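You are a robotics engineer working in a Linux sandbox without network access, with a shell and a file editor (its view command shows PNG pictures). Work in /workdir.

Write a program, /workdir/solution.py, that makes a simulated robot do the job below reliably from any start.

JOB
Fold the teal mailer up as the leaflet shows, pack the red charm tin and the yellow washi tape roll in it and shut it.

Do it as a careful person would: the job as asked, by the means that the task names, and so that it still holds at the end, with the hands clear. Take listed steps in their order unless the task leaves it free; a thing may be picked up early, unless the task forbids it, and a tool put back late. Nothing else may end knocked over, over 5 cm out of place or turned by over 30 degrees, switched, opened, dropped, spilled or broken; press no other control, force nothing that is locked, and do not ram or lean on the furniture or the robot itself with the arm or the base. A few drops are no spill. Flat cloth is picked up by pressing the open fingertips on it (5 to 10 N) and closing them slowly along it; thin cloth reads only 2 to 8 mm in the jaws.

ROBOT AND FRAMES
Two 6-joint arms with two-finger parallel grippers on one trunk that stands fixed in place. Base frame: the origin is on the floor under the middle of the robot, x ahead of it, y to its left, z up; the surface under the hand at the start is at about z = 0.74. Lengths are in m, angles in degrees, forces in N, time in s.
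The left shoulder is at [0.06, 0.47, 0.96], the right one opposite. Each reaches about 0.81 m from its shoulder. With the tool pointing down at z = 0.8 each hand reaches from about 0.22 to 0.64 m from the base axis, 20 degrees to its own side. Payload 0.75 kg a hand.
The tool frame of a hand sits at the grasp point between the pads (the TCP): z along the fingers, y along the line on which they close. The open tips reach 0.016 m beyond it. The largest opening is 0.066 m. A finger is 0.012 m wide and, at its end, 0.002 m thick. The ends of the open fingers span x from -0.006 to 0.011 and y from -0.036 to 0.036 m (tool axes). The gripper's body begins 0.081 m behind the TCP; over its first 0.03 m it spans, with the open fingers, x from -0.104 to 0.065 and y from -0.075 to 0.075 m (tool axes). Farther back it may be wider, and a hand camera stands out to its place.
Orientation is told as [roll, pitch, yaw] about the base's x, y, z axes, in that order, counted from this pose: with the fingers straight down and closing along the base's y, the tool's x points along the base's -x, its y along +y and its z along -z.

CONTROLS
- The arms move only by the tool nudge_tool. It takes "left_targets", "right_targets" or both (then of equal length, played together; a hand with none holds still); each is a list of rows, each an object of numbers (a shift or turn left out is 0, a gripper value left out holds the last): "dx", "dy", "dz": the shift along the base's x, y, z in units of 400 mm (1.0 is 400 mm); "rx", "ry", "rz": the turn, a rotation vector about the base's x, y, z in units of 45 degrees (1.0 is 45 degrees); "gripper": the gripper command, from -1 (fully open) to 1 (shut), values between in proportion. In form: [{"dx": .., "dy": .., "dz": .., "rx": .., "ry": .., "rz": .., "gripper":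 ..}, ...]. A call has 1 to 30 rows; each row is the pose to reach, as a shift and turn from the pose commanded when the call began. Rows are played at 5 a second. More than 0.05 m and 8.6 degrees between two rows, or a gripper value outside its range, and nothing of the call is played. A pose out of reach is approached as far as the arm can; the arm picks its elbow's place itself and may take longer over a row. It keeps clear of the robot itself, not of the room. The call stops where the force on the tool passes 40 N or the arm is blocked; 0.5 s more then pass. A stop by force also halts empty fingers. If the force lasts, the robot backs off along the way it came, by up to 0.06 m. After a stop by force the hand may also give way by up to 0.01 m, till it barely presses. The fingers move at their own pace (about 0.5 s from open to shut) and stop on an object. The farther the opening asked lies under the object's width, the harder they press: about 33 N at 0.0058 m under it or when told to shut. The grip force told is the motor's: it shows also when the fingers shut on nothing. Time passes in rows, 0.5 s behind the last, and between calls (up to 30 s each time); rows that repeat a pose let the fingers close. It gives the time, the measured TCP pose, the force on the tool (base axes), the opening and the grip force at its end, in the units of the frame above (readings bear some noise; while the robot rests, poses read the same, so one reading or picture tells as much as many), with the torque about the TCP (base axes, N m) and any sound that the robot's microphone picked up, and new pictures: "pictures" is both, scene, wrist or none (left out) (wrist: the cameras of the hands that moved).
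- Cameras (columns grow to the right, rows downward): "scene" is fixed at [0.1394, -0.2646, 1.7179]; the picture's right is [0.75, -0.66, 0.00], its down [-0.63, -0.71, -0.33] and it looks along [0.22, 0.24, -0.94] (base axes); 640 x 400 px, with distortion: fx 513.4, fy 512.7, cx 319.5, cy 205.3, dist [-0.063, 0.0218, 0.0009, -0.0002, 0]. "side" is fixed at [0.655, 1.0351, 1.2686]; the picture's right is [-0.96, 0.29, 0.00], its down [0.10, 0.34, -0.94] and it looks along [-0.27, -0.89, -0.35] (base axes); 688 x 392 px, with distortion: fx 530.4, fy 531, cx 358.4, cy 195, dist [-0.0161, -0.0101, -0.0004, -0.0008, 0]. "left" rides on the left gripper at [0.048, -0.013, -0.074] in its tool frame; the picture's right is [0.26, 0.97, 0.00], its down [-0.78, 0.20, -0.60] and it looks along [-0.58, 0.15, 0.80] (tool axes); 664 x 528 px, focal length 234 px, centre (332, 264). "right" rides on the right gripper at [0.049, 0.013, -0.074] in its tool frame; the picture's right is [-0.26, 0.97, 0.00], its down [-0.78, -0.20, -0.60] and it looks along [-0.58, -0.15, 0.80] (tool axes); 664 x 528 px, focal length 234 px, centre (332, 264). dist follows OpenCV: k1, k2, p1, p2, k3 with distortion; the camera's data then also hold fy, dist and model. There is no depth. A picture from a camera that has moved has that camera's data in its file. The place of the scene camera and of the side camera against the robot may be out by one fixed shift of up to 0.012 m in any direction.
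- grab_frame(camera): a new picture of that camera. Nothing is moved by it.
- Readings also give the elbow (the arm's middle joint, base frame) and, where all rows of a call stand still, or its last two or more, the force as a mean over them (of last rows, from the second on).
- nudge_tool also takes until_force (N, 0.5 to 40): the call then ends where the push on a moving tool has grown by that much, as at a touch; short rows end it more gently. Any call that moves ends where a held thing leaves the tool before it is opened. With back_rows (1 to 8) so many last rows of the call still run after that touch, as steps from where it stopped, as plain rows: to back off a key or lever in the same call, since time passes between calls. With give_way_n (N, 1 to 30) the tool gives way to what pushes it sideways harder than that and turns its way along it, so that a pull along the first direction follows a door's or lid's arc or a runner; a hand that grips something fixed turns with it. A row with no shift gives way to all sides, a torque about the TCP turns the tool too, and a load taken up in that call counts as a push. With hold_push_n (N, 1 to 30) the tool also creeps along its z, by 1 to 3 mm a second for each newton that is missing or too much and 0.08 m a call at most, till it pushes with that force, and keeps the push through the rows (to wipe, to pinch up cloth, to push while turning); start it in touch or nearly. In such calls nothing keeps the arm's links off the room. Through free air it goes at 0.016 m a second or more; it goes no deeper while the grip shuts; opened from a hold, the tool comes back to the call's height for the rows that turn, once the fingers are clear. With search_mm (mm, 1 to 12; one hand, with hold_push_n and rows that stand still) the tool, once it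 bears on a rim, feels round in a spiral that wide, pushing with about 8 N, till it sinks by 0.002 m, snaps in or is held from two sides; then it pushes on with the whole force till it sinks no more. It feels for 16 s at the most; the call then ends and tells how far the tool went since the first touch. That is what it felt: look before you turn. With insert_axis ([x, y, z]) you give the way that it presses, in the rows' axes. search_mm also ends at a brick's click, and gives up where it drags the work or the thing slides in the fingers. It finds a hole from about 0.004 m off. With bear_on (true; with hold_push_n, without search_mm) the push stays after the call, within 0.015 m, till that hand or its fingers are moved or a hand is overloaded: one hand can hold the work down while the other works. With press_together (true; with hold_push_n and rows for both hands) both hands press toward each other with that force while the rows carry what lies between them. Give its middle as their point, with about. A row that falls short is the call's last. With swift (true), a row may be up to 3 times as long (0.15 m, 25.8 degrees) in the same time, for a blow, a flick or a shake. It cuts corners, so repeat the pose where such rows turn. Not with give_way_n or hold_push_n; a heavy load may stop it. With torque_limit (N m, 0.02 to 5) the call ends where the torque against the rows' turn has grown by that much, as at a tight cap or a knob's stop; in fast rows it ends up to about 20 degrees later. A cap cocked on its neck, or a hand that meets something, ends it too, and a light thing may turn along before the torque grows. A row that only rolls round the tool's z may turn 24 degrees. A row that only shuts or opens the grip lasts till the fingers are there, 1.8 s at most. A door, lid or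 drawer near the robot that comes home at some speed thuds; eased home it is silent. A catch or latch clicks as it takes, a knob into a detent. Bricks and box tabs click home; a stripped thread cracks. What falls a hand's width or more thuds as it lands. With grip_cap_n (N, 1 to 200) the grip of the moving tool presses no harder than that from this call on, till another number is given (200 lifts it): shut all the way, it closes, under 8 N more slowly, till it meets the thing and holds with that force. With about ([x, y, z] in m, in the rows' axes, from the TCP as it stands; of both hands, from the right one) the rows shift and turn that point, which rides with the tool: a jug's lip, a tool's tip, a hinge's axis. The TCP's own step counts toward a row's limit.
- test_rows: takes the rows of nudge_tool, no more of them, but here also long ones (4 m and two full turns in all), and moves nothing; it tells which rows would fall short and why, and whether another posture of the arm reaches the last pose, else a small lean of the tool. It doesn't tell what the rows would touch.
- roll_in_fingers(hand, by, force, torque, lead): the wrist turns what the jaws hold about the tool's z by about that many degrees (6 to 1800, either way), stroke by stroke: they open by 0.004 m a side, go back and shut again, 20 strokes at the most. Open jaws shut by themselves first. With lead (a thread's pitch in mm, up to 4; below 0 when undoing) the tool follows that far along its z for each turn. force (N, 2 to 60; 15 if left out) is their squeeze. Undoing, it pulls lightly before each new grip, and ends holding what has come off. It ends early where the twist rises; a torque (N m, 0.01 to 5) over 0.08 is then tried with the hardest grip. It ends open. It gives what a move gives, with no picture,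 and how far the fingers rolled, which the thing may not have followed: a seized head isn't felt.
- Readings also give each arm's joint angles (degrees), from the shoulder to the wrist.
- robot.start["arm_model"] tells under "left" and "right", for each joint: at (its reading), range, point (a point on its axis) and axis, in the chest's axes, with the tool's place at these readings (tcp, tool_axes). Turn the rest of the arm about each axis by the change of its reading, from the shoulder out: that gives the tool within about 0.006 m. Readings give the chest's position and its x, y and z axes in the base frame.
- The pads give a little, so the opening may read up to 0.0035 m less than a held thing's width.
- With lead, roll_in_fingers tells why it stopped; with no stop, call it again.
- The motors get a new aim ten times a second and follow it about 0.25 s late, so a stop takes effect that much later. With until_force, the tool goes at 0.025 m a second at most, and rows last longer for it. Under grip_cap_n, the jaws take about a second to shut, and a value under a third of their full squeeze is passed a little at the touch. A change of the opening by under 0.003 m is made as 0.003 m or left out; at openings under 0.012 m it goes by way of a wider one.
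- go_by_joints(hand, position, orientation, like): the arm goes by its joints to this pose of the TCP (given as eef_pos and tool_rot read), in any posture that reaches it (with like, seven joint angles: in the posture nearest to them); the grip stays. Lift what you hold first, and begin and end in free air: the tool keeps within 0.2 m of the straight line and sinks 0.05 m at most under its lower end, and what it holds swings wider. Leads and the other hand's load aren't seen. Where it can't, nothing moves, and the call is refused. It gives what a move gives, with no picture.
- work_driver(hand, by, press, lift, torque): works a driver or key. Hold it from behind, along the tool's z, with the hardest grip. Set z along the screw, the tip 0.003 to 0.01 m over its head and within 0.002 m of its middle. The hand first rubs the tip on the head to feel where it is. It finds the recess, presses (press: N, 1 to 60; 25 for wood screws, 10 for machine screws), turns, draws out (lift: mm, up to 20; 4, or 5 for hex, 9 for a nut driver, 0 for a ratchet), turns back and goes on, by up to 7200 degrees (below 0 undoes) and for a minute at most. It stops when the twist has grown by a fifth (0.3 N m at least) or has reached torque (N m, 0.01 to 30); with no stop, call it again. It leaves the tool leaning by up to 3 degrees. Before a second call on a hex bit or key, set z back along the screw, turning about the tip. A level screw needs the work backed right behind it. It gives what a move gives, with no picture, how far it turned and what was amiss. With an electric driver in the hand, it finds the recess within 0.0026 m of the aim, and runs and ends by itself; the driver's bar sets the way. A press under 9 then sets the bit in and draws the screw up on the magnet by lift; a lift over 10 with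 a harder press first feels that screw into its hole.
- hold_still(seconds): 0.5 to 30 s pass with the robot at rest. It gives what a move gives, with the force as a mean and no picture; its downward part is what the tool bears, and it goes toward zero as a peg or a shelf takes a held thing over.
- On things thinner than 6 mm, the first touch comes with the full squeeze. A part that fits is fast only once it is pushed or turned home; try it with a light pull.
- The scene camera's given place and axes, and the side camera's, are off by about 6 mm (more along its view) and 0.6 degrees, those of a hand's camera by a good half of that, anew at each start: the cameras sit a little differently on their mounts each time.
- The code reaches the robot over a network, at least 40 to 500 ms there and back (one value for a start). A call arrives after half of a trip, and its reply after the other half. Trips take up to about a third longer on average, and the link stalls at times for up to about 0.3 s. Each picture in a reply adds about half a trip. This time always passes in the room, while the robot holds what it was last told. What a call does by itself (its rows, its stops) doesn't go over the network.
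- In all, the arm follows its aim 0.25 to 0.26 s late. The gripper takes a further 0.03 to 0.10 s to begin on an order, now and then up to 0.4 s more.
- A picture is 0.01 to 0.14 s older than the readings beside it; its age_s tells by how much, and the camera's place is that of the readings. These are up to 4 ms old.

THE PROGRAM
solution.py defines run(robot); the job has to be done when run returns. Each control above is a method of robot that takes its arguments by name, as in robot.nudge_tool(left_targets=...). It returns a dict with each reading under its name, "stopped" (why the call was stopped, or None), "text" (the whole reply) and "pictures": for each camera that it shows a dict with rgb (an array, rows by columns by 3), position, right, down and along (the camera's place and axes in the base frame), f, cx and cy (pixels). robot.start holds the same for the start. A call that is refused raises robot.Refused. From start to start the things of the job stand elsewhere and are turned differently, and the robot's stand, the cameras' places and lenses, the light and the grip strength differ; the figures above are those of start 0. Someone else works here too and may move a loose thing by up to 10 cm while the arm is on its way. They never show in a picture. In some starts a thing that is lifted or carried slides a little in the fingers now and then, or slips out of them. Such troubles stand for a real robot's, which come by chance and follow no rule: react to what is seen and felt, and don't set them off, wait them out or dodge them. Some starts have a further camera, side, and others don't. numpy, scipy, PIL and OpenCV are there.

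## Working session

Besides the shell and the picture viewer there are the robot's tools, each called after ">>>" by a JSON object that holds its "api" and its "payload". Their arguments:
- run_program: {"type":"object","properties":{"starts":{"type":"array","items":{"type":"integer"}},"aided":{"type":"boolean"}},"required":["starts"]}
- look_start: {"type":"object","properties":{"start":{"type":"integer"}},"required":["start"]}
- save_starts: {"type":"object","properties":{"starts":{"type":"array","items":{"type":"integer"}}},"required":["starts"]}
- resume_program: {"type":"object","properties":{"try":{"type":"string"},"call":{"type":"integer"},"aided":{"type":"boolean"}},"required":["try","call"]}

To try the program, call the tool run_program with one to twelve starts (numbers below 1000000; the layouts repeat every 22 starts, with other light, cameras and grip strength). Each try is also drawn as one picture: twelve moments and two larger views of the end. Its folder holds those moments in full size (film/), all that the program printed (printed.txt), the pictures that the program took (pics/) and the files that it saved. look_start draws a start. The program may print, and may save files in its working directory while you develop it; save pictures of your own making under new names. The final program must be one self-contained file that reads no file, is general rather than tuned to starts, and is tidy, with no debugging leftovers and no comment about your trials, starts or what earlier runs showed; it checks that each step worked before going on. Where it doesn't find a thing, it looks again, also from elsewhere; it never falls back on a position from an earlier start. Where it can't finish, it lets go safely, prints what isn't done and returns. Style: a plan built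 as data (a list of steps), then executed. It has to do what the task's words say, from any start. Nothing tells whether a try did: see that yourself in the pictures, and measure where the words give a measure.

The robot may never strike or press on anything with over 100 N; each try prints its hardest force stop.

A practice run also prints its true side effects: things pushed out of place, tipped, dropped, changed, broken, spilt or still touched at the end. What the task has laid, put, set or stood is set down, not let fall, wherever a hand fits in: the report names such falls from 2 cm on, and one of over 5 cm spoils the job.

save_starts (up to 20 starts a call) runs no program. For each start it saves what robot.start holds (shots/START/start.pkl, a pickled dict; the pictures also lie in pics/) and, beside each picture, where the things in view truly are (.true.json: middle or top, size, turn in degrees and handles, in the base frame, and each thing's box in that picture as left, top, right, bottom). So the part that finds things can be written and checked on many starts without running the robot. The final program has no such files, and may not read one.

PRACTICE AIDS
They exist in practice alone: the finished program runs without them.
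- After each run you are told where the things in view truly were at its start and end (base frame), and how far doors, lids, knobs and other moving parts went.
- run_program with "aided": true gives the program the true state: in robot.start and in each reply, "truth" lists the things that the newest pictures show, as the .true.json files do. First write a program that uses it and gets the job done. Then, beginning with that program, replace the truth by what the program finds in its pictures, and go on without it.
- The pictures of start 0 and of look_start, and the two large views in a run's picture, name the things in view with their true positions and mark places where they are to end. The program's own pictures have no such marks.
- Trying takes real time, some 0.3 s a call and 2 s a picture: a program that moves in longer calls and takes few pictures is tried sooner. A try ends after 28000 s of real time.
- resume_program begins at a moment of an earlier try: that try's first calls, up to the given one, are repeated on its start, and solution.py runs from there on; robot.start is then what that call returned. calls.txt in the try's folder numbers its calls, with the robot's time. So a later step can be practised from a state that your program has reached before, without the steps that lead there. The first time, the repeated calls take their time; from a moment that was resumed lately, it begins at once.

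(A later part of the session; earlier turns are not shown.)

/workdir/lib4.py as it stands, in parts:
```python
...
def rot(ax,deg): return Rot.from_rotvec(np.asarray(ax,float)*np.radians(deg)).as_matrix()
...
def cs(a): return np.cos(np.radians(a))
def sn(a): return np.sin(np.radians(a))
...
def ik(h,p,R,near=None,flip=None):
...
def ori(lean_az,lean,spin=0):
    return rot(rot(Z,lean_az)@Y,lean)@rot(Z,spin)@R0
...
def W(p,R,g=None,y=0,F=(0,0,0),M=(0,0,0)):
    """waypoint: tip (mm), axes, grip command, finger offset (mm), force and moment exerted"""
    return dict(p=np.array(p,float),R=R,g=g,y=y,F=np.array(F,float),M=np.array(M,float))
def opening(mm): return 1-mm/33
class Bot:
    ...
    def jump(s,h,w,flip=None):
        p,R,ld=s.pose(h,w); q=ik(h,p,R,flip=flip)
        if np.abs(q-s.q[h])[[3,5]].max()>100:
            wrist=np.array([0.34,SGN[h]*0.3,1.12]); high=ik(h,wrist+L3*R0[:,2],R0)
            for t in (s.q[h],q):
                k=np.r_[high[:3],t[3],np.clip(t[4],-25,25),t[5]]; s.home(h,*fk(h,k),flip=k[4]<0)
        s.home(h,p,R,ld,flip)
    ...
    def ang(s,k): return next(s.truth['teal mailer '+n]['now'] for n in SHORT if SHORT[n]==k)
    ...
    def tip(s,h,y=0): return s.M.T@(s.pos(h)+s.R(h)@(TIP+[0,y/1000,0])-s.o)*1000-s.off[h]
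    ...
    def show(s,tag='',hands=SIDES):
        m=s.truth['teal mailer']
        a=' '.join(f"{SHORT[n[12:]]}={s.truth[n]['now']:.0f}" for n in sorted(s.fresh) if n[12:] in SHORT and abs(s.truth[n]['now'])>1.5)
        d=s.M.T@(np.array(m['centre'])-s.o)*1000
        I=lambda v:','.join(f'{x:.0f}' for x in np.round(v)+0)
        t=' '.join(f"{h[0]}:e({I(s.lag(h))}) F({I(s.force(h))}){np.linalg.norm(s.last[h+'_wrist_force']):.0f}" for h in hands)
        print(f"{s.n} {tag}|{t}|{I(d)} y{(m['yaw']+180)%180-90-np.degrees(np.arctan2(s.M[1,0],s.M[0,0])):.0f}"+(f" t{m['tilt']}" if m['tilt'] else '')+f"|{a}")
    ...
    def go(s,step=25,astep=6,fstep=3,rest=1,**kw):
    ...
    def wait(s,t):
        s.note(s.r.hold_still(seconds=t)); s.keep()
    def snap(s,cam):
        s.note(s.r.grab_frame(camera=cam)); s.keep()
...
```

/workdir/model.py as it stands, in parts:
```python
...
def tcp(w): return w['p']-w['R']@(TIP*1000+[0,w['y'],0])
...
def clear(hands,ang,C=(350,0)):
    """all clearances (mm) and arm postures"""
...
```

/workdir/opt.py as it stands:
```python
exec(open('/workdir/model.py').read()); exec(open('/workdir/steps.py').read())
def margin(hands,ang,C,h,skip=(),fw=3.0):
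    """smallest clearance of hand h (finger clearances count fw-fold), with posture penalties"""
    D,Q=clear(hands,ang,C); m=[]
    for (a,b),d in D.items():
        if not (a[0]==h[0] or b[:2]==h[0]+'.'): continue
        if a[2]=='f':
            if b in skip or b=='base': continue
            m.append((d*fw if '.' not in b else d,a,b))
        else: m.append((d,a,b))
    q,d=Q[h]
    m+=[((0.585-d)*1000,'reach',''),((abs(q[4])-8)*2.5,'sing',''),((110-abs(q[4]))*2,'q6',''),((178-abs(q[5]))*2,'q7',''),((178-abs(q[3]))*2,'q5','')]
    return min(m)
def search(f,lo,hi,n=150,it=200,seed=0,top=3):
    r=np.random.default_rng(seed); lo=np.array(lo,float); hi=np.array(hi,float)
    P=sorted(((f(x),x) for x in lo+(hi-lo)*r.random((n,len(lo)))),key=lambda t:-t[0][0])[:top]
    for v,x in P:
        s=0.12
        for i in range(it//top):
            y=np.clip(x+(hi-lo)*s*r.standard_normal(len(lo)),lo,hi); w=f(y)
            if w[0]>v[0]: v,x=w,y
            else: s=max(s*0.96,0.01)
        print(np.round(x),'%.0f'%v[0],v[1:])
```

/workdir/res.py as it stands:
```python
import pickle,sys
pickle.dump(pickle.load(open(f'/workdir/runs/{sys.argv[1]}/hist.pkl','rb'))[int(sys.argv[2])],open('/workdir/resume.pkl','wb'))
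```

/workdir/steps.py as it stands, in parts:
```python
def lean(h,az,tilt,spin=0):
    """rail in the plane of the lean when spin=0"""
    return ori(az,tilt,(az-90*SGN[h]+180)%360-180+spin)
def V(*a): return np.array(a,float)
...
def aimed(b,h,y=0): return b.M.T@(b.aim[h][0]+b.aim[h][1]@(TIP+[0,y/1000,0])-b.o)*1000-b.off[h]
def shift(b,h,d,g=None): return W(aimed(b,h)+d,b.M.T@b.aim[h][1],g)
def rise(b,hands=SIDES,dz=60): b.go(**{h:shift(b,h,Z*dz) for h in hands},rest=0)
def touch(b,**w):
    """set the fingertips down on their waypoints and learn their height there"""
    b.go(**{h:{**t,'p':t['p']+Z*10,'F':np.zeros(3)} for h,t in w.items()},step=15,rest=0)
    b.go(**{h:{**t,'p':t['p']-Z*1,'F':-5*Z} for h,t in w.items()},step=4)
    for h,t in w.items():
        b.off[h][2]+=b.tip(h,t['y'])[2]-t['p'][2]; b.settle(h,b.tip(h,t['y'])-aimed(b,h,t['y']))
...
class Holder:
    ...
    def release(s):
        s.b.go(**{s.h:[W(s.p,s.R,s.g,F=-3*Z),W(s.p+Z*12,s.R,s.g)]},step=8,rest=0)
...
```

```bash
cd /workdir
cat >> steps.py <<'E'
S=np.diag([1.,-1,1])
def for_hand(h,w):
    """waypoints are written for the left hand and mirrored for the right"""
    if isinstance(w,list): return [for_hand(h,x) for x in w]
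    return w if h=='left' else dict(p=S@w['p'],R=S@w['R']@S,g=w['g'],y=-w['y'],F=S@w['F'],M=-S@w['M'])
def moved(w,d,**k): return {**w,'p':w['p']+V(*d),**k}
def holding(b,h,N=13):
    H=Holder.__new__(Holder); H.b,H.h,H.p,H.R,H.N,H.g=b,h,aimed(b,h),b.M.T@b.aim[h][1],N,1
    return H
def ear_point(su,wall,e,rho=38,**k):
    p=V(56.5,85,1.5)+rot(-Y,wall)@V(27,rho*cs(e),rho*sn(e)); t=np.clip(e/140,0,1)
    R=lean('left',102+16*t,54-4*t,-15*t) if su>0 else lean('left',98+6*t,46,-20)
    return W(p*[su,1,1],R,1,**k)
def ear(b,h,su,H):
    key='e'+h[0].upper()+'FB'[su>0]; wall=b.ang('FB'[su>0]); m=lambda w: for_hand(h,w)
    w=ear_point(su,wall,-35,44)
    b.jump(h,m(moved(w,(0,45,30),g=None))); b.go(**{h:m([moved(w,(0,30,10)),w])},**H(),step=12,rest=0)
    ws=m([ear_point(su,min(wall+e/10,85),e,F=V(-su*cs(e),-sn(e),0)*(0.5+1.7*e/134)) for e in (0,30,60,85,110,136)])
    b.go(**{h:ws[:4]},**H(ws[3]['F']),step=9); b.show('mid',[h])
    b.go(**{h:ws[4:]},**H(ws[-1]['F']),step=9); b.show('in',[h]); b.wait(3.5)
    w=ear_point(su,85,60)
    b.go(**{h:m([ear_point(su,85,100),w,moved(w,(0,35,20))])},**H(),step=12); b.show(key,[])
E
cat > e18.py <<'E'
US=-8
def strip_point(a,r,tilt,gap,finger,f=0):
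    R=ori(90,tilt,180)
    return W(V(US,88.2+r*cs(a),1.5+r*sn(a)),R,opening(gap),-finger*gap/2,F=V(0,-sn(a),cs(a))*f)
def roll_point(beta,tilt,outer=89.7,f=0,s=36):
    p=V(US,82,60.6)+rot(X,beta)@V(0,1.5,s); gap=max((outer-p[1])/cs(tilt),0)
    return W(p,ori(90,tilt,180),opening(gap),gap/2,F=-Z*f)
ROLL=[(70,41),(90,37),(105,31),(120,26),(135,20),(150,16),(160,15),(170,15)]
def side_up(b,h,H):
    m=lambda w: for_hand(h,w); c=V(US,150.5,0); r=61; R=ori(90,12,180); y=-33; k=h[0].upper()
    rad=lambda a: V(0,cs(a),sn(a)); tan=lambda a: V(0,-sn(a),cs(a))
    b.jump(h,m(W(c+Y*(r+9)+Z*40,R,-1,y))); b.go(**{h:m(W(c+Y*(r+9)+Z*25,R,-1,y))},**H(),rest=0)
    touch(b,**{h:m(W(c+Y*(r+9),R,-1,y))}); fa=9; ft=2.5
    w=m(W(c+Y*r,R,-1,y,F=-Y*fa-4*Z)); b.go(**{h:w},**H(w['F']*1.1,1),step=4,rest=2); b.show('pre')
    t=b.tip(h,w['y'])*[1,SGN[h],1]; c1=V(t[0],t[1]-r,0); a=0
    for goal in (12,24,36,46):
        w=m(W(c1+r*rad(goal),R,-1,y,F=-fa*rad((a+goal)/2)*(1-goal/150)+min(goal/18,1)*ft*tan(goal)))
        b.go(**{h:w},**H(w['F']),step=4)
        t=b.tip(h,w['y'])*[1,SGN[h],1]-c1; a=np.degrees(np.arctan2(t[2],t[1])); b.show(f'a {a:.0f} r {np.hypot(t[2],t[1]):.0f}',[h])
    for a,r,tilt in ((21,97,25),(30,90,33),(60,88,35),(85,88,35),(106,88,35)):
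        w=m(strip_point(a,r,tilt,66,1,1+a/100)); b.go(**{h:w},**H(w['F']),step=9); b.show(f's{a}',[h])
    b.wait(2); b.snap('side')
    b.go(**{h:m([strip_point(a,r,35,66,1) for a,r in ((80,90),(55,95),(45,120),(45,160))])},**H(),step=14); b.show('rest',[])
def side_roll(b,h,H):
    m=lambda w: for_hand(h,w)
    b.go(**{h:m([strip_point(42,160,40,50,-1),strip_point(36,110,43,50,-1),strip_point(45,88,45,50,-1)])},**H(),step=14,rest=0)
    ws=m([strip_point(a,88,45,50,-1,1+a/100) for a in (65,85,106)]); b.go(**{h:ws},**H(ws[-1]['F']),step=9); b.show('over')
    for beta,tilt in ROLL:
        w=m(roll_point(beta,tilt,f=2.5*sn(beta))); b.go(**{h:w},**H(),step=5,astep=3); b.show(f'r{beta} %.0f'%(b.last[h+'_width']*1000),[h])
    b.snap('side')
def run(robot):
    b=Bot(robot); H=holding(b,'right')
    for su in (1,-1): ear(b,'left',su,H)
    b.go(left=shift(b,'left',V(0,60,40)),**H())
    side_up(b,'left',H); side_roll(b,'left',H); b.snap('scene')
E
python3 - <<'E'
exec(open('/workdir/opt.py').read()); exec(open('/workdir/e18.py').read())
Hw=W((-10,-15,3),lean('right',-100,24,180),1)
A=dict(B=80,F=80,eLB=85,eLF=85,eRB=80,eRF=80)
def rp(tag,w,**k): 
    D,Q=clear({'left':w,'right':Hw},{**A,**k},(386,0)); q,d=Q['left']
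    print(tag,f'd{d*1000:.0f}',np.round(q[3:]),' '.join(f'{a}/{b}={x:.0f}' for (a,b),x in sorted(D.items(),key=lambda x:x[1]) if x<16 and a[0]=='l'))
rp('lift',W((US,220,0),ori(90,12,180),-1,-33))
rp('s21',strip_point(21,97,25,66,1),tL=22,iL=22)
rp('s60',strip_point(60,88,35,66,1),oL=45,tL=22,iL=22)
rp('s106',strip_point(106,88,35,66,1),oL=90,tL=22,iL=22)
rp('p36',strip_point(36,110,43,50,-1),oL=48,tL=8,iL=8)
rp('p106',strip_point(106,88,45,50,-1),oL=90,tL=22,iL=22)
for be,t in ROLL: rp(f'r{be}',roll_point(be,t),oL=90,tL=be/2,iL=be/2)
E
```

```text
lift d395 [  17.   34. -157.] l.f-/iL=7 l.f+/iL=9 l.f+/tL=11 l.f+/oL=12
s21 d392 [  38.   34. -174.] l.f-/iL=2
s60 d401 [ 50.  37. 179.] l.f-/iL=-1
s106 d447 [  43.   37. -167.] l.f+/r.rail=-5 l.f-/iL=-1
p36 d341 [ 76.  41. 137.] 
p106 d394 [ 77.  36. 153.] l.f+/iL=-2 l.f-/eLF=6 l.f-/oL=6 l.f-/tL=13 l.f-/eLB=14
r70 d409 [ 69.  33. 162.] l.f+/iL=-2 l.f-/eLF=-1 l.f-/oL=1 l.f-/eLB=11 l.f-/tL=15
r90 d417 [ 61.  31. 170.] l.f-/eLF=-1 l.f+/iL=-1 l.f-/oL=1 l.f-/eLB=10 l.cam/wL=16
r105 d429 [  46.   32. -175.] l.f-/eLF=-1 l.f+/iL=-1 l.f-/oL=-0 l.f-/eLB=9 l.cam/wL=16
r120 d440 [  35.   33. -163.] l.f-/eLF=-1 l.f+/iL=-1 l.f-/oL=1 l.f-/eLB=9 l.cam/wL=15
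r135 d452 [  23.   37. -151.] l.f-/eLF=-1 l.f+/iL=-1 l.f-/oL=1 l.f-/eLB=9 l.f-/tL=15 l.cam/wL=15
r150 d460 [  17.   40. -145.] l.f-/eLF=-1 l.f+/iL=-1 l.f-/oL=-0 l.f-/eLB=9 l.f+/tL=10 l.rail/r.rail=13 l.f-/tL=13 l.cam/wL=15
r160 d461 [  16.   41. -144.] l.f-/eLF=-1 l.f+/iL=-1 l.f-/oL=-0 l.f+/tL=5 l.f-/eLB=9 l.f+/oL=12 l.rail/r.rail=13 l.f-/tL=13 l.f+/eLF=13 l.cam/wL=15
r170 d459 [  16.   40. -145.] l.f+/iL=-1 l.f+/tL=-1 l.f-/eLF=-1 l.f-/oL=0 l.f+/oL=6 l.f+/eLF=7 l.f-/eLB=9 l.f-/iL=12 l.f-/tL=13 l.f+/eLB=13 l.rail/r.rail=14 l.cam/wL=15
```

```bash
cd /workdir; cat > e18.py <<'E'
def strip_point(a,r,tilt,gap,finger,f=0,u=-15):
    return W(V(u,88.2+r*cs(a),1.5+r*sn(a)),ori(90,tilt),opening(gap),finger*gap/2,F=V(0,-sn(a),cs(a))*f)
def roll_point(beta,tilt,outer=89.7,f=0,s=36):
    p=V(-27,82,60.6)+rot(X,beta)@V(0,1.5,s); gap=max((outer-p[1])/cs(tilt),0)
    return W(p,rot(-Y,np.clip(30-tilt,0,25)*0.4)@ori(90,tilt),opening(gap),-gap/2,F=-Z*f)
ROLL=[(70,41),(90,37),(105,31),(120,26),(135,20),(150,16),(160,15),(170,15)]
def side_up(b,h,H):
    m=lambda w: for_hand(h,w); c=V(-10,150.5,0); r=61; R=ori(90,12); y=33; k=h[0].upper()
    rad=lambda a: V(0,cs(a),sn(a)); tan=lambda a: V(0,-sn(a),cs(a))
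    b.jump(h,m(W(c+Y*(r+9)+Z*40,R,-1,y))); b.go(**{h:m(W(c+Y*(r+9)+Z*25,R,-1,y))},**H(),rest=0)
    touch(b,**{h:m(W(c+Y*(r+9),R,-1,y))}); fa=9; ft=2.5
    w=m(W(c+Y*r,R,-1,y,F=-Y*fa-4*Z)); b.go(**{h:w},**H(w['F']*1.1,1),step=4,rest=2); b.show('pre')
    t=b.tip(h,w['y'])*[1,SGN[h],1]; c1=V(t[0],t[1]-r,0); a=0
    for goal in (12,24,36,46):
        w=m(W(c1+r*rad(goal),R,-1,y,F=-fa*rad((a+goal)/2)*(1-goal/150)+min(goal/18,1)*ft*tan(goal)))
        b.go(**{h:w},**H(w['F']),step=4)
        t=b.tip(h,w['y'])*[1,SGN[h],1]-c1; a=np.degrees(np.arctan2(t[2],t[1])); b.show(f'a {a:.0f} r {np.hypot(t[2],t[1]):.0f}',[h])
    for a,r,tilt,gap in ((21,97,25,66),(30,90,33,66),(60,88,35,55),(85,88,35,45),(103,88,35,40)):
        w=m(strip_point(a,r,tilt,gap,1,1+a/100)); b.go(**{h:w},**H(w['F']),step=9); b.show(f's{a}',[h])
    b.wait(2); b.snap('side')
    b.go(**{h:m([strip_point(a,r,35,50,1) for a,r in ((80,90),(55,95),(45,120),(45,160))])},**H(),step=14); b.show('rest',[])
def side_roll(b,h,H):
    m=lambda w: for_hand(h,w)
    b.go(**{h:m([strip_point(42,160,40,50,-1),strip_point(36,110,43,50,-1),strip_point(45,88,45,50,-1)])},**H(),step=14,rest=0)
    ws=m([strip_point(a,88,45,50,-1,1+a/100,-22) for a in (65,85,106)]); b.go(**{h:ws},**H(ws[-1]['F']),step=9); b.show('over')
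    for beta,tilt in ROLL:
        w=m(roll_point(beta,tilt,f=2.5*sn(beta))); b.go(**{h:w},**H(),step=5,astep=3); b.show(f'r{beta} %.0f'%(b.last[h+'_width']*1000),[h])
    b.snap('side')
def run(robot):
    b=Bot(robot); H=holding(b,'right')
    for su in (1,-1): ear(b,'left',su,H)
    b.go(left=shift(b,'left',V(0,60,40)),**H())
    side_up(b,'left',H); side_roll(b,'left',H); b.snap('scene')
E
python3 - <<'E'
exec(open('/workdir/opt.py').read()); exec(open('/workdir/e18.py').read())
Hw=W((-10,-15,3),lean('right',-100,24,180),1)
A=dict(B=80,F=80,eLB=85,eLF=85,eRB=80,eRF=80)
def rp(tag,w,**k): 
    D,Q=clear({'left':w,'right':Hw},{**A,**k},(386,0)); q,d=Q['left']
    print(tag,f'd{d*1000:.0f}',np.round(q[3:]),' '.join(f'{a}/{b}={x:.0f}' for (a,b),x in sorted(D.items(),key=lambda x:x[1]) if x<20 and a[0]=='l' and (a[2]!='f' or b in 'FB' or '.' in b)))
rp('lift',W((-10,220,0),ori(90,12),-1,33))
rp('s60',strip_point(60,88,35,55,1),oL=45,tL=22,iL=22)
rp('s103',strip_point(103,88,35,40,1),oL=90,tL=22,iL=22)
rp('p36',strip_point(36,110,43,50,-1),oL=48,tL=8,iL=8)
rp('p106',strip_point(106,88,45,50,-1,0,-22),oL=90,tL=22,iL=22)
for be,t in ROLL+[(180,7),(180,-2)]: rp(f'r{be}',roll_point(be,t),oL=90,tL=be/2,iL=be/2)
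E
```

```text
lift d397 [17. 34. 23.] 
s60 d396 [51. 36. -2.] 
s103 d433 [46. 36.  9.] l.f-/r.rail=14 l.block/T=18
p36 d338 [ 76.  41. -43.] 
p106 d386 [ 79.  35. -29.] 
r70 d397 [ 72.  31. -20.] l.block/wL=10
r90 d406 [ 64.  30. -12.] l.block/wL=-1
r105 d418 [48. 30.  5.] l.block/wL=-4
r120 d425 [36. 30. 17.] l.block/wL=-1 l.block/Lid=16
r135 d433 [20. 31. 31.] l.block/wL=2 l.block/Lid=9 l.rail/r.rail=17 l.block/T=19
r150 d437 [11. 32. 40.] l.block/wL=5 l.block/Lid=8 l.rail/r.rail=13 l.block/T=14
r160 d437 [10. 32. 42.] l.block/wL=6 l.block/Lid=9 l.rail/r.rail=12 l.block/T=15
r170 d434 [10. 32. 41.] l.block/wL=6 l.block/Lid=9 l.rail/r.rail=14 l.block/T=18
r180 d447 [-5. 38. 56.] l.rail/r.rail=5 l.block/wL=13 l.block/Lid=15 l.f-/F=20
r180 d473 [-12.  50.  64.] l.rail/r.rail=-8 l.block/Lid=16 l.block/wL=16 l.f-/r.rail=17 l.f-/F=19 l.f+/F=19
```

```bash
cd /workdir; cat > e18.py <<'E'
def side_R(tilt): return ori(90,tilt,180-np.clip(tilt-18,0,15))
def strip_point(a,r,tilt,gap,finger,f=0,u=-15):
    return W(V(u,88.2+r*cs(a),1.5+r*sn(a)),side_R(tilt),opening(gap),-finger*gap/2,F=V(0,-sn(a),cs(a))*f)
def roll_point(beta,tilt,outer=89.7,f=0,s=36):
    p=V(-18,82,60.6)+rot(X,beta)@V(0,1.5,s); R=side_R(tilt); gap=max((outer-p[1])/-R[1,1],0)
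    return W(p,R,opening(gap),gap/2,F=-Z*f)
ROLL=[(70,33),(90,31),(105,28),(120,24),(135,20),(150,16),(160,15),(170,15)]
def side_up(b,h,H):
    m=lambda w: for_hand(h,w); c=V(-10,150.5,0); r=61; R=side_R(12); y=-33; k=h[0].upper()
    rad=lambda a: V(0,cs(a),sn(a)); tan=lambda a: V(0,-sn(a),cs(a))
    b.jump(h,m(W(c+Y*(r+9)+Z*40,R,-1,y))); b.go(**{h:m(W(c+Y*(r+9)+Z*25,R,-1,y))},**H(),rest=0)
    touch(b,**{h:m(W(c+Y*(r+9),R,-1,y))}); fa=9; ft=2.5
    w=m(W(c+Y*r,R,-1,y,F=-Y*fa-4*Z)); b.go(**{h:w},**H(w['F']*1.1,1),step=4,rest=2); b.show('pre')
    t=b.tip(h,w['y'])*[1,SGN[h],1]; c1=V(t[0],t[1]-r,0); a=0
    for goal in (12,24,36,46):
        w=m(W(c1+r*rad(goal),R,-1,y,F=-fa*rad((a+goal)/2)*(1-goal/150)+min(goal/18,1)*ft*tan(goal)))
        b.go(**{h:w},**H(w['F']),step=4)
        t=b.tip(h,w['y'])*[1,SGN[h],1]-c1; a=np.degrees(np.arctan2(t[2],t[1])); b.show(f'a {a:.0f} r {np.hypot(t[2],t[1]):.0f}',[h])
    for a,r,tilt,gap in ((21,97,25,66),(30,90,33,66),(60,88,33,55),(85,88,33,45),(103,88,33,40)):
        w=m(strip_point(a,r,tilt,gap,1,1+a/100)); b.go(**{h:w},**H(w['F']),step=9); b.show(f's{a}',[h])
    b.wait(2); b.snap('side')
    b.go(**{h:m([strip_point(a,r,33,50,1) for a,r in ((80,90),(55,95),(45,120),(45,160))])},**H(),step=14); b.show('rest',[])
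def side_roll(b,h,H):
    m=lambda w: for_hand(h,w)
    b.go(**{h:m([strip_point(48,140,33,50,-1),strip_point(36,130,33,50,-1),strip_point(38,100,33,50,-1),strip_point(48,88,33,50,-1)])},**H(),step=14,rest=0)
    ws=m([strip_point(a,88,33,50,-1,1+a/100,-18) for a in (65,85,106)]); b.go(**{h:ws},**H(ws[-1]['F']),step=9); b.show('over')
    for beta,tilt in ROLL:
        w=m(roll_point(beta,tilt,f=2.5*sn(beta))); b.go(**{h:w},**H(),step=5,astep=3); b.show(f'r{beta} %.0f'%(b.last[h+'_width']*1000),[h])
    b.snap('side')
def run(robot):
    b=Bot(robot); H=holding(b,'right')
    for su in (1,-1): ear(b,'left',su,H)
    b.go(left=shift(b,'left',V(0,60,40)),**H())
    side_up(b,'left',H); side_roll(b,'left',H); b.snap('scene')
E
python3 - <<'E'
exec(open('/workdir/opt.py').read()); exec(open('/workdir/e18.py').read())
Hw=W((-10,-15,3),lean('right',-100,24,180),1)
A=dict(B=80,F=80,eLB=85,eLF=85,eRB=80,eRF=80)
def rp(tag,w,**k): 
    D,Q=clear({'left':w,'right':Hw},{**A,**k},(386,0)); q,d=Q['left']
    print(tag,f'd{d*1000:.0f}',np.round(q[3:]),' '.join(f'{a}/{b}={x:.0f}' for (a,b),x in sorted(D.items(),key=lambda x:x[1]) if x<20 and a[0]=='l' and (a[2]!='f' or b in 'FB' or '.' in b)))
rp('lift',W((-10,220,0),side_R(12),-1,-33))
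rp('s60',strip_point(60,88,33,55,1),oL=45,tL=22,iL=22)
rp('s103',strip_point(103,88,33,40,1),oL=90,tL=22,iL=22)
rp('p36',strip_point(36,130,33,50,-1),oL=48,tL=8,iL=8)
rp('p106',strip_point(106,88,33,50,-1,0,-18),oL=90,tL=22,iL=22)
for be,t in ROLL[::2]+[(180,7),(180,-2)]: rp(f'r{be}',roll_point(be,t),oL=90,tL=be/2,iL=be/2)
E
```

```text
lift d394 [  17.   33. -157.] 
s60 d391 [ 48.  35. 167.] 
s103 d431 [ 42.  36. 179.] l.f+/r.rail=14
p36 d346 [ 55.  37. 144.] 
p106 d413 [ 48.  34. 168.] l.cam/wL=19
r70 d422 [ 49.  33. 169.] l.cam/wL=15
r105 d432 [  39.   32. -177.] l.cam/wL=16
r135 d446 [  24.   36. -153.] l.rail/r.rail=17
r160 d454 [  16.   40. -144.] l.rail/r.rail=13
r180 d472 [   6.   48. -134.] l.rail/r.rail=4
r180 d498 [  -1.   59. -127.] l.rail/r.rail=-9 l.f+/r.rail=19
```

```bash
cd /workdir; sed -i 's/180-np.clip(tilt-18,0,15))/180+np.clip(tilt-14,0,19)*1.3)/' e18.py; python3 - <<'E'
exec(open('/workdir/opt.py').read()); exec(open('/workdir/e18.py').read())
Hw=W((-10,-15,3),lean('right',-100,24,180),1)
A=dict(B=80,F=80,eLB=85,eLF=85,eRB=80,eRF=80)
def rp(tag,w,**k): 
    D,Q=clear({'left':w,'right':Hw},{**A,**k},(386,0)); q,d=Q['left']
    print(tag,f'd{d*1000:.0f}',np.round(q[3:]),' '.join(f'{a}/{b}={x:.0f}' for (a,b),x in sorted(D.items(),key=lambda x:x[1]) if x<20 and a[0]=='l' and (a[2]!='f' or b in 'FB' or '.' in b)))
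rp('s60',strip_point(60,88,33,55,1),oL=45,tL=22,iL=22)
rp('p36',strip_point(36,130,33,50,-1),oL=48,tL=8,iL=8)
rp('p106',strip_point(106,88,33,50,-1,0,-18),oL=90,tL=22,iL=22)
for be,t in ROLL[:4]: rp(f'r{be}',roll_point(be,t),oL=90,tL=be/2,iL=be/2)
E
cat lib4.py steps.py e18.py > solution.py; python3 res.py 026_start19 111
```

```text
s60 d405 [  46.   37. -153.] 
p36 d331 [  57.   36. -177.] 
p106 d402 [  49.   32. -152.] 
r70 d410 [  50.   31. -152.] l.f-/F=16
r90 d416 [  47.   30. -151.] l.f-/F=17 l.f+/r.rail=20
r105 d424 [  40.   31. -149.] l.f-/F=19 l.f+/r.rail=20
r120 d434 [  31.   33. -145.] l.f+/r.rail=19
```

>>> {"api": "resume_program", "payload": {"try": "026_start19", "call": 111, "aided": true}}

```text
start 19: the program ran to its end; ended at 276 s after 46 calls; force stops 0; side effects: swap box is still touched; swap box left front ear is still touched; picture: runs/027_start19/film.png
truly, at the start (base frame, m): teal mailer middle [0.351, 0.036, 0.741], turned -95.0 degrees; red charm tin middle [0.399, -0.3, 0.749], turned -104.0 degrees; teal mailer inside top [0.355, 0.035, 0.743], turned -95.0 degrees; yellow washi tape roll middle [0.412, 0.369, 0.748], turned -105.0 degrees; teal mailer left wall top middle [0.363, 0.186, 0.741], turned to 0.0 degrees (shut 90.0, open 0.0); teal mailer left inner wall middle [0.366, 0.218, 0.741], turned to 0.0 degrees (shut 90.0, open 0.0); teal mailer left outer wall middle [0.361, 0.153, 0.741], turned to -0.0 degrees (shut 90.0, open 0.0); teal mailer left back ear middle [0.444, 0.138, 0.741], turned to 0.0 degrees (shut 90.0, open 0.0); teal mailer left front ear middle [0.275, 0.152, 0.741], turned to -0.0 degrees (shut 90.0, open 0.0); teal mailer left lid wing middle [0.53, 0.12, 0.741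], turned to 0.0 degrees (shut 90.0, open 0.0); teal mailer back wall middle [0.437, 0.029, 0.741], turned to -0.0 degrees (shut 90.0, open 0.0); teal mailer front wall middle [0.265, 0.043, 0.741], turned to 0.0 degrees (shut 90.0, open 0.0); teal mailer right wall top middle [0.338, -0.115, 0.741], turned to 0.0 degrees (shut 90.0, open 0.0); teal mailer right inner wall middle [0.336, -0.147, 0.741], turned to 0.0 degrees (shut 90.0, open 0.0); teal mailer right outer wall middle [0.341, -0.082, 0.741], turned to -0.0 degrees (shut 90.0, open 0.0); teal mailer right front ear middle [0.257, -0.067, 0.741], turned to -0.0 degrees (shut 90.0, open 0.0)
truly, at the end (base frame, m): teal mailer middle [0.383, 0.026, 0.741], turned -95.0 degrees; red charm tin middle [0.399, -0.3, 0.749], turned -104.0 degrees; teal mailer inside top [0.387, 0.025, 0.743], turned -95.0 degrees; yellow washi tape roll middle [0.412, 0.369, 0.748], turned -105.0 degrees; teal mailer left front ear middle [0.359, 0.109, 0.769], turned to 99.9 degrees (shut 90.0, open 0.0); teal mailer front wall middle [0.328, 0.03, 0.771], turned to 92.4 degrees (shut 90.0, open 0.0); teal mailer right front ear middle [0.345, -0.059, 0.769], turned to 84.7 degrees (shut 90.0, open 0.0); teal mailer left back ear middle [0.436, 0.11, 0.777], turned to 80.9 degrees (shut 90.0, open 0.0); teal mailer left outer wall middle [0.393, 0.143, 0.742], turned to 0.7 degrees (shut 90.0, open 0.0); teal mailer back wall middle [0.451, 0.02, 0.769], turned to 66.0 degrees (shut 90.0, open 0.0); teal mailer right back ear middle [0.421, -0.07, 0.777], turned to 73.3 degrees (shut 90.0, open 0.0); teal mailer right outer wall middle [0.372, -0.092, 0.742], turned to 0.0 degrees (shut 90.0, open 0.0); teal mailer left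 wall top middle [0.396, 0.176, 0.743], turned to 4.6 degrees (shut 90.0, open 0.0); teal mailer left inner wall middle [0.398, 0.203, 0.76], turned to 30.5 degrees (shut 90.0, open 0.0); teal mailer left lid wing middle [0.494, 0.115, 0.846], turned to 0.0 degrees (shut 90.0, open 0.0); teal mailer right wall top middle [0.37, -0.125, 0.742], turned to 0.5 degrees (shut 90.0, open 0.0)
truly, parts that move: teal mailer left wall top turns from 90 (shut) to 0 (open) degrees: 0 at the start, 0 to 19.7 on the way, 4.6 at the end; teal mailer left inner wall turns from 90 (shut) to 0 (open) degrees: 0 at the start, 0 to 64.6 on the way, 30.5 at the end; teal mailer left outer wall turns from 90 (shut) to 0 (open) degrees: -0 at the start, -0.1 to 2 on the way, 0.7 at the end; teal mailer left back ear turns from 90 (shut) to 0 (open) degrees: 0 at the start, -1.3 to 141.7 on the way, 80.9 at the end; teal mailer left front ear turns from 90 (shut) to 0 (open) degrees: -0 at the start, -13 to 145.3 on the way, 99.9 at the end; teal mailer left lid wing turns from 90 (shut) to 0 (open) degrees: 0 at the start, 0 to 0 on the way, 0 at the end; teal mailer back wall turns from 90 (shut) to 0 (open) degrees: -0 at the start, -0 to 81.9 on the way, 66 at the end; teal mailer front wall turns from 90 (shut) to 0 (open) degrees: 0 at the start, 0 to 92.5 on the way, 92.4 at the end
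(-1,0,0)8|1,0,1 y0|B=79 F=73 eLB=97 eLF=-13 eRB=74 eRF=85
117 in|l:e(2,-2,3) F(-8,8,8)6|1,0,1 y0|B=66 F=73 eLB=141 eLF=-13 eRB=74 eRF=85
119 eLB||1,0,1 y0|B=66 F=73 eLB=81 eLF=-13 eRB=74 eRF=85
122 mid|l:e(1,-1,2) F(3,-4,-1)7|1,0,1 y0|B=66 F=87 eLB=81 eLF=94 eRB=73 eRF=85
123 in|l:e(-4,-3,0) F(-4,4,3)2|1,0,1 y0|B=66 F=74 eLB=81 eLF=145 eRB=73 eRF=85
125 eLF||1,1,1 y0|B=66 F=74 eLB=81 eLF=83 eRB=73 eRF=85
133 pre|l:e(-1,0,0) F(4,-11,-10)16 r:e(-3,2,-2) F(-1,7,-10)16|1,3,1 y0|B=66 F=74 eLB=81 eLF=83 eRB=73 eRF=85
134 a 14 r 61|l:e(2,0,2) F(0,-9,-3)8|2,2,1 y0|B=66 F=74 eLB=81 eLF=83 iL=5 oL=2 tL=5 eRB=73 eRF=85
135 a 26 r 61|l:e(2,-1,3) F(-1,-8,-3)8|2,2,1 y0|B=66 F=74 eLB=81 eLF=83 iL=12 tL=12 eRB=73 eRF=85
136 a 38 r 61|l:e(2,-2,2) F(-1,-6,-4)7|2,2,1 y0|B=66 F=74 eLB=81 eLF=83 iL=20 tL=18 eRB=73 eRF=85
137 a 47 r 61|l:e(2,-1,1) F(-4,-3,-1)7|1,2,1 y0|B=66 F=74 eLB=81 eLF=83 iL=28 tL=20 eRB=73 eRF=85
138 s21|l:e(9,19,1) F(6,-15,-8)21|2,0,1 y-1|B=66 F=74 eLB=81 eLF=83 iL=32 tL=10 eRB=73 eRF=85
139 s30|l:e(8,7,7) F(1,-7,-10)7|2,0,1 y-1|B=66 F=74 eLB=81 eLF=83 iL=65 tL=9 eRB=73 eRF=85
140 s60|l:e(-1,-3,2) F(-1,1,1)7|2,0,1 y-1|B=66 F=74 eLB=81 eLF=83 iL=31 tL=5 eRB=73 eRF=85
141 s85|l:e(-2,-4,1) F(-2,2,2)7|2,0,1 y-1|B=66 F=74 eLB=81 eLF=83 iL=31 tL=5 eRB=73 eRF=85
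142 s103|l:e(-3,-4,1) F(-1,1,1)7|2,0,1 y-1|B=66 F=74 eLB=81 eLF=83 tL=5 eRB=73 eRF=85
145 rest||2,0,1 y-1|B=66 F=74 eLB=81 eLF=83 iL=31 tL=5 eRB=73 eRF=85
  ! left hand out of reach, approached as far as the arm can: row 6 (row 6: joint 6 at its end (1 is at the shoulder); short by 0.012 m and 1.0 degrees)
147 over|l:e(-2,-8,10) F(-11,13,52)7 r:e(-1,1,-2) F(0,2,-12)19|2,0,1 y-1|B=66 F=74 eLB=81 eLF=83 iL=31 tL=5 eRB=73 eRF=85
148 r70 54|l:e(4,-3,10) F(-9,10,45)9|2,0,1 y-1|B=66 F=78 eLB=81 eLF=91 iL=31 tL=5 eRB=73 eRF=85
149 r90 55|l:e(13,-5,19) F(-16,16,58)11|2,0,1 y-1|B=66 F=90 eLB=81 eLF=95 iL=31 tL=5 eRB=73 eRF=85
150 r105 50|l:e(11,-7,24) F(-17,17,56)21|2,0,1 y-1|B=66 F=92 eLB=81 eLF=98 iL=31 tL=5 eRB=73 eRF=85
151 r120 44|l:e(6,-11,28) F(-8,9,36)28|2,0,1 y-1|B=66 F=92 eLB=81 eLF=104 iL=31 tL=5 eRB=73 eRF=85
152 r135 36|l:e(-1,-18,31) F(-5,10,31)30|3,0,1 y-1|B=66 F=92 eLB=81 eLF=117 iL=30 tL=5 eRB=73 eRF=85
153 r150 28|l:e(-2,-19,32) F(4,1,14)34|3,0,1 y-1|B=66 F=92 eLB=81 eLF=115 iL=30 tL=5 eRB=73 eRF=85
154 r160 22|l:e(-2,-21,33) F(9,-4,-3)33|3,0,1 y-1|B=66 F=92 eLB=81 eLF=116 iL=30 tL=5 eRB=73 eRF=85
155 r170 15|l:e(8,-15,28) F(7,-6,-1)15|3,0,1 y-1|B=66 F=92 eLB=81 eLF=100 iL=30 tL=5 eRB=73 eRF=85
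```

```bash
cd /workdir
python3 - <<'E'
exec(open('/workdir/opt.py').read()); exec(open('/workdir/e18.py').read())
Hw=W((-10,-15,3),lean('right',-100,24,180),1)
A=dict(B=82,F=82,eLB=85,eLF=85,eRB=80,eRF=80)
def rp(beta,tilt,psi,tw,u,s=36):
    R=rot(-Y,psi)@ori(90,tilt,tw); p=V(u,82,60.6)+rot(X,beta)@V(0,1.5,s); gap=max((89.7-p[1])/R[1,1],0)
    return W(p,R,opening(gap),-gap/2)
for be,tl,tw in ((60,(30,55),35),(90,(25,50),35),(120,(15,40),30),(150,(5,25),20),(175,(0,8),5),(180,(-3,-1),2)):
    def f(x):
        w=rp(be,*x); hands={'left':w}
        if be<170: hands['right']=Hw
        return margin(hands,{**A,'oL':90,'tL':be/2,'iL':be/2},(386,0),'left',skip=('oL','tL','iL','eLF','eLB'))
    print(be,end=' '); search(f,[tl[0],-15,-tw,-30],[tl[1],30,tw,0],n=60,it=90,top=1)
E
```

```text
60 [55. 30. -3. -0.] 37 ('l.f-', 'r.rail')
90 [ 45.  27.  29. -11.] 33 ('l.f-', 'r.rail')
120 [ 16.  30.  21. -29.] 25 ('l.rail', 'r.rail')
150 [ 17.  20. -13. -28.] 22 ('l.f-', 'F')
175 [  4.  24.   4. -20.] 32 ('l.cam', 'F')
180 [ -3.  23.   1. -22.] 31 ('l.block', 'Lid')
```

```bash
cd /workdir; python3 - <<'E'
exec(open('/workdir/opt.py').read())
for C in ((386,0),(386,-40),(420,0)):
  print(C)
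  for psi in (0,10,20,30,40):
    o=[]
    for phi in (0,10,20,30,40,50):
        R=rot(-Y,psi)@ori(90,phi); w=W((-22,60,40),R,opening(30),-15); p=tcp(w)+[C[0],C[1],740]
        q=ik('left',p/1000,R); o.append('%4.0f/%3.0f/%4.0f'%tuple(q[3:]))
    print(psi,' '.join(o))
E
```

```text
(386, 0)
0   -0/ 59/  52    9/ 47/  44   23/ 36/  29   47/ 30/   5   74/ 31/ -24   96/ 38/ -47
10  -11/ 51/  62   -3/ 37/  54   13/ 25/  37   51/ 18/  -2   92/ 22/ -46  111/ 34/ -67
20  -25/ 44/  77  -23/ 29/  73  -13/ 14/  62   78/  6/ -31  125/ 18/ -82  129/ 33/ -90
30  -43/ 41/  95  -50/ 27/ 101  -73/ 13/ 121   17/-10/  28  -21/-22/  61  147/ 36/-112
40  -60/ 43/ 113  -76/ 31/ 127 -107/ 22/ 154   30/-23/  13   -1/-31/  38  -20/-43/  50
(386, -40)
0   -0/ 65/  55    8/ 51/  48   20/ 39/  36   41/ 31/  14   70/ 29/ -15   95/ 35/ -41
10  -10/ 56/  64   -4/ 42/  58    9/ 28/  44   40/ 19/  13   85/ 20/ -35  110/ 30/ -62
20  -23/ 50/  76  -21/ 34/  74  -14/ 19/  66   34/  6/  15  121/ 14/ -74  130/ 29/ -87
30  -39/ 46/  92  -44/ 31/  96  -58/ 16/ 108 -133/  7/ 179  -16/-18/  59  150/ 32/-111
40  -55/ 47/ 108  -68/ 34/ 119  -93/ 23/ 141 -137/ 20/-178    5/-27/  34  -15/-38/  49
(420, 0)
0   -0/ 63/  49    9/ 51/  41   22/ 41/  28   43/ 34/   7   68/ 34/ -19   88/ 39/ -41
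10  -10/ 53/  58   -2/ 40/  50   14/ 28/  33   46/ 22/   1   82/ 24/ -37  102/ 34/ -60
20  -24/ 45/  71  -19/ 31/  66   -5/ 17/  51   60/  9/ -16  110/ 19/ -70  120/ 32/ -83
30  -41/ 41/  89  -46/ 26/  93  -61/ 11/ 105    0/ -6/  41  147/ 20/-111  138/ 34/-106
40  -60/ 41/ 109  -75/ 29/ 121 -107/ 19/ 150   24/-19/  15   -9/-28/  42  -27/-40/  54
```

```bash
cd /workdir; cat > e19.py <<'E'
def side_R(tilt): return rot(-Y,np.interp(tilt,[0,10,20,30,45],[22,20,12,8,0]))@ori(90,tilt,np.interp(tilt,[8,20,35,45],[0,22,22,0]))
def strip_point(a,r,gap=0,f=0,u=-15):
    return W(V(u,88.2+r*cs(a),1.5+r*sn(a)),side_R(45),opening(gap),-gap/2,F=V(0,-sn(a),cs(a))*f)
def roll_point(beta,tilt,outer=89.7,f=0,s=36):
    p=V(-25,82,60.6)+rot(X,beta)@V(0,1.5,s); R=side_R(tilt); gap=max((outer-p[1])/R[1,1],0)
    return W(p,R,opening(gap),-gap/2,F=-Z*f)
ROLL=[(75,40),(90,35),(105,30),(120,25),(135,20),(150,15),(160,13),(170,12)]
def side_roll(b,h,H):
    m=lambda w: for_hand(h,w); w=strip_point(4,135)
    b.jump(h,m(moved(w,(0,10,50),g=None))); b.go(**{h:m([moved(w,(0,10,30)),w,strip_point(4.5,100,f=0.3)])},**H(),step=10,rest=0)
    for a,r,gap,u in ((10,86,0,-15),(25,82,0,-15),(50,80,0,-15),(65,80,15,-17),(80,80,30,-20),(92,80,42,-22),(105,80,52,-24)):
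        w=m(strip_point(a,r,gap,1+a/100,u)); b.go(**{h:w},**H(w['F']),step=8); b.show(f's{a}',[h])
    for beta,tilt in ROLL:
        w=m(roll_point(beta,tilt,f=2.5*sn(beta))); b.go(**{h:w},**H(),step=5,astep=3); b.show(f'r{beta} %.0f'%(b.last[h+'_width']*1000),[h])
    b.snap('side')
def run(robot):
    b=Bot(robot); H=holding(b,'right')
    side_roll(b,'left',H); b.snap('scene')
    H.release(); rise(b,['right'],80); b.go(right=shift(b,'right',V(0,-120,0))); b.show('free',['left'])
    for tilt,gap in ((8,11),(3,9),(-2,6),(-6,4)):
        b.go(left=W((-25,85,25),side_R(tilt),opening(gap)),astep=2,rest=2); b.show(f'v{tilt} %.1f'%(b.last['left_width']*1000),['left'])
    b.snap('scene'); b.snap('side'); b.snap('left')
    b.go(left=[W((-25,85,25),side_R(0),opening(g)) for g in (12,16,20,25,30,30)]); b.show('open',[]); b.wait(1); b.show('open',[])
E
python3 - <<'E'
exec(open('/workdir/opt.py').read()); exec(open('/workdir/e19.py').read())
Hw=W((-10,-15,3),lean('right',-100,24,180),1)
A=dict(B=80,F=80,eLB=85,eLF=85,eRB=80,eRF=80)
def rp(tag,w,**k): 
    D,Q=clear({'left':w,'right':Hw},{**A,**k},(386,0)); q,d=Q['left']
    print(tag,f'd{d*1000:.0f}',np.round(q[3:]),' '.join(f'{a}/{b}={x:.0f}' for (a,b),x in sorted(D.items(),key=lambda x:x[1]) if x<20 and a[0]=='l' and (a[2]!='f' or b in 'FB' or '.' in b)))
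rp('s4',strip_point(4,135),tL=5,iL=31)
rp('s105',strip_point(105,80,52,0,-24),oL=80,tL=32,iL=35)
for be,t in ROLL+[(180,3)]: rp(f'r{be}',roll_point(be,t),oL=90,tL=be/2,iL=be/2)
E
cat lib4.py steps.py e19.py > solution.py; python3 res.py 027_start19 145
```

```text
s4 d332 [ 83.  43. -57.] 
s105 d382 [ 81.  35. -32.] 
r75 d392 [ 74.  28. -12.] l.block/wL=11 l.f+/F=19
r90 d392 [64. 23.  9.] l.f+/F=10 l.block/wL=16
r105 d398 [48. 20. 24.] l.f+/F=12 l.block/wL=13
r120 d405 [28. 19. 44.] l.block/wL=14 l.f+/F=14
r135 d411 [10. 20. 63.] l.f+/F=14 l.block/wL=17 l.rail/r.rail=19
r150 d416 [-10.  22.  73.] l.rail/r.rail=14 l.f+/F=17 l.f-/F=18
r160 d417 [-16.  24.  76.] l.rail/r.rail=12 l.f-/F=16 l.f+/F=17
r170 d416 [-19.  24.  77.] l.rail/r.rail=13 l.f-/F=14 l.f+/F=18
r180 d436 [-29.  36.  81.] l.rail/r.rail=8 l.f-/F=11 l.f+/F=15
```

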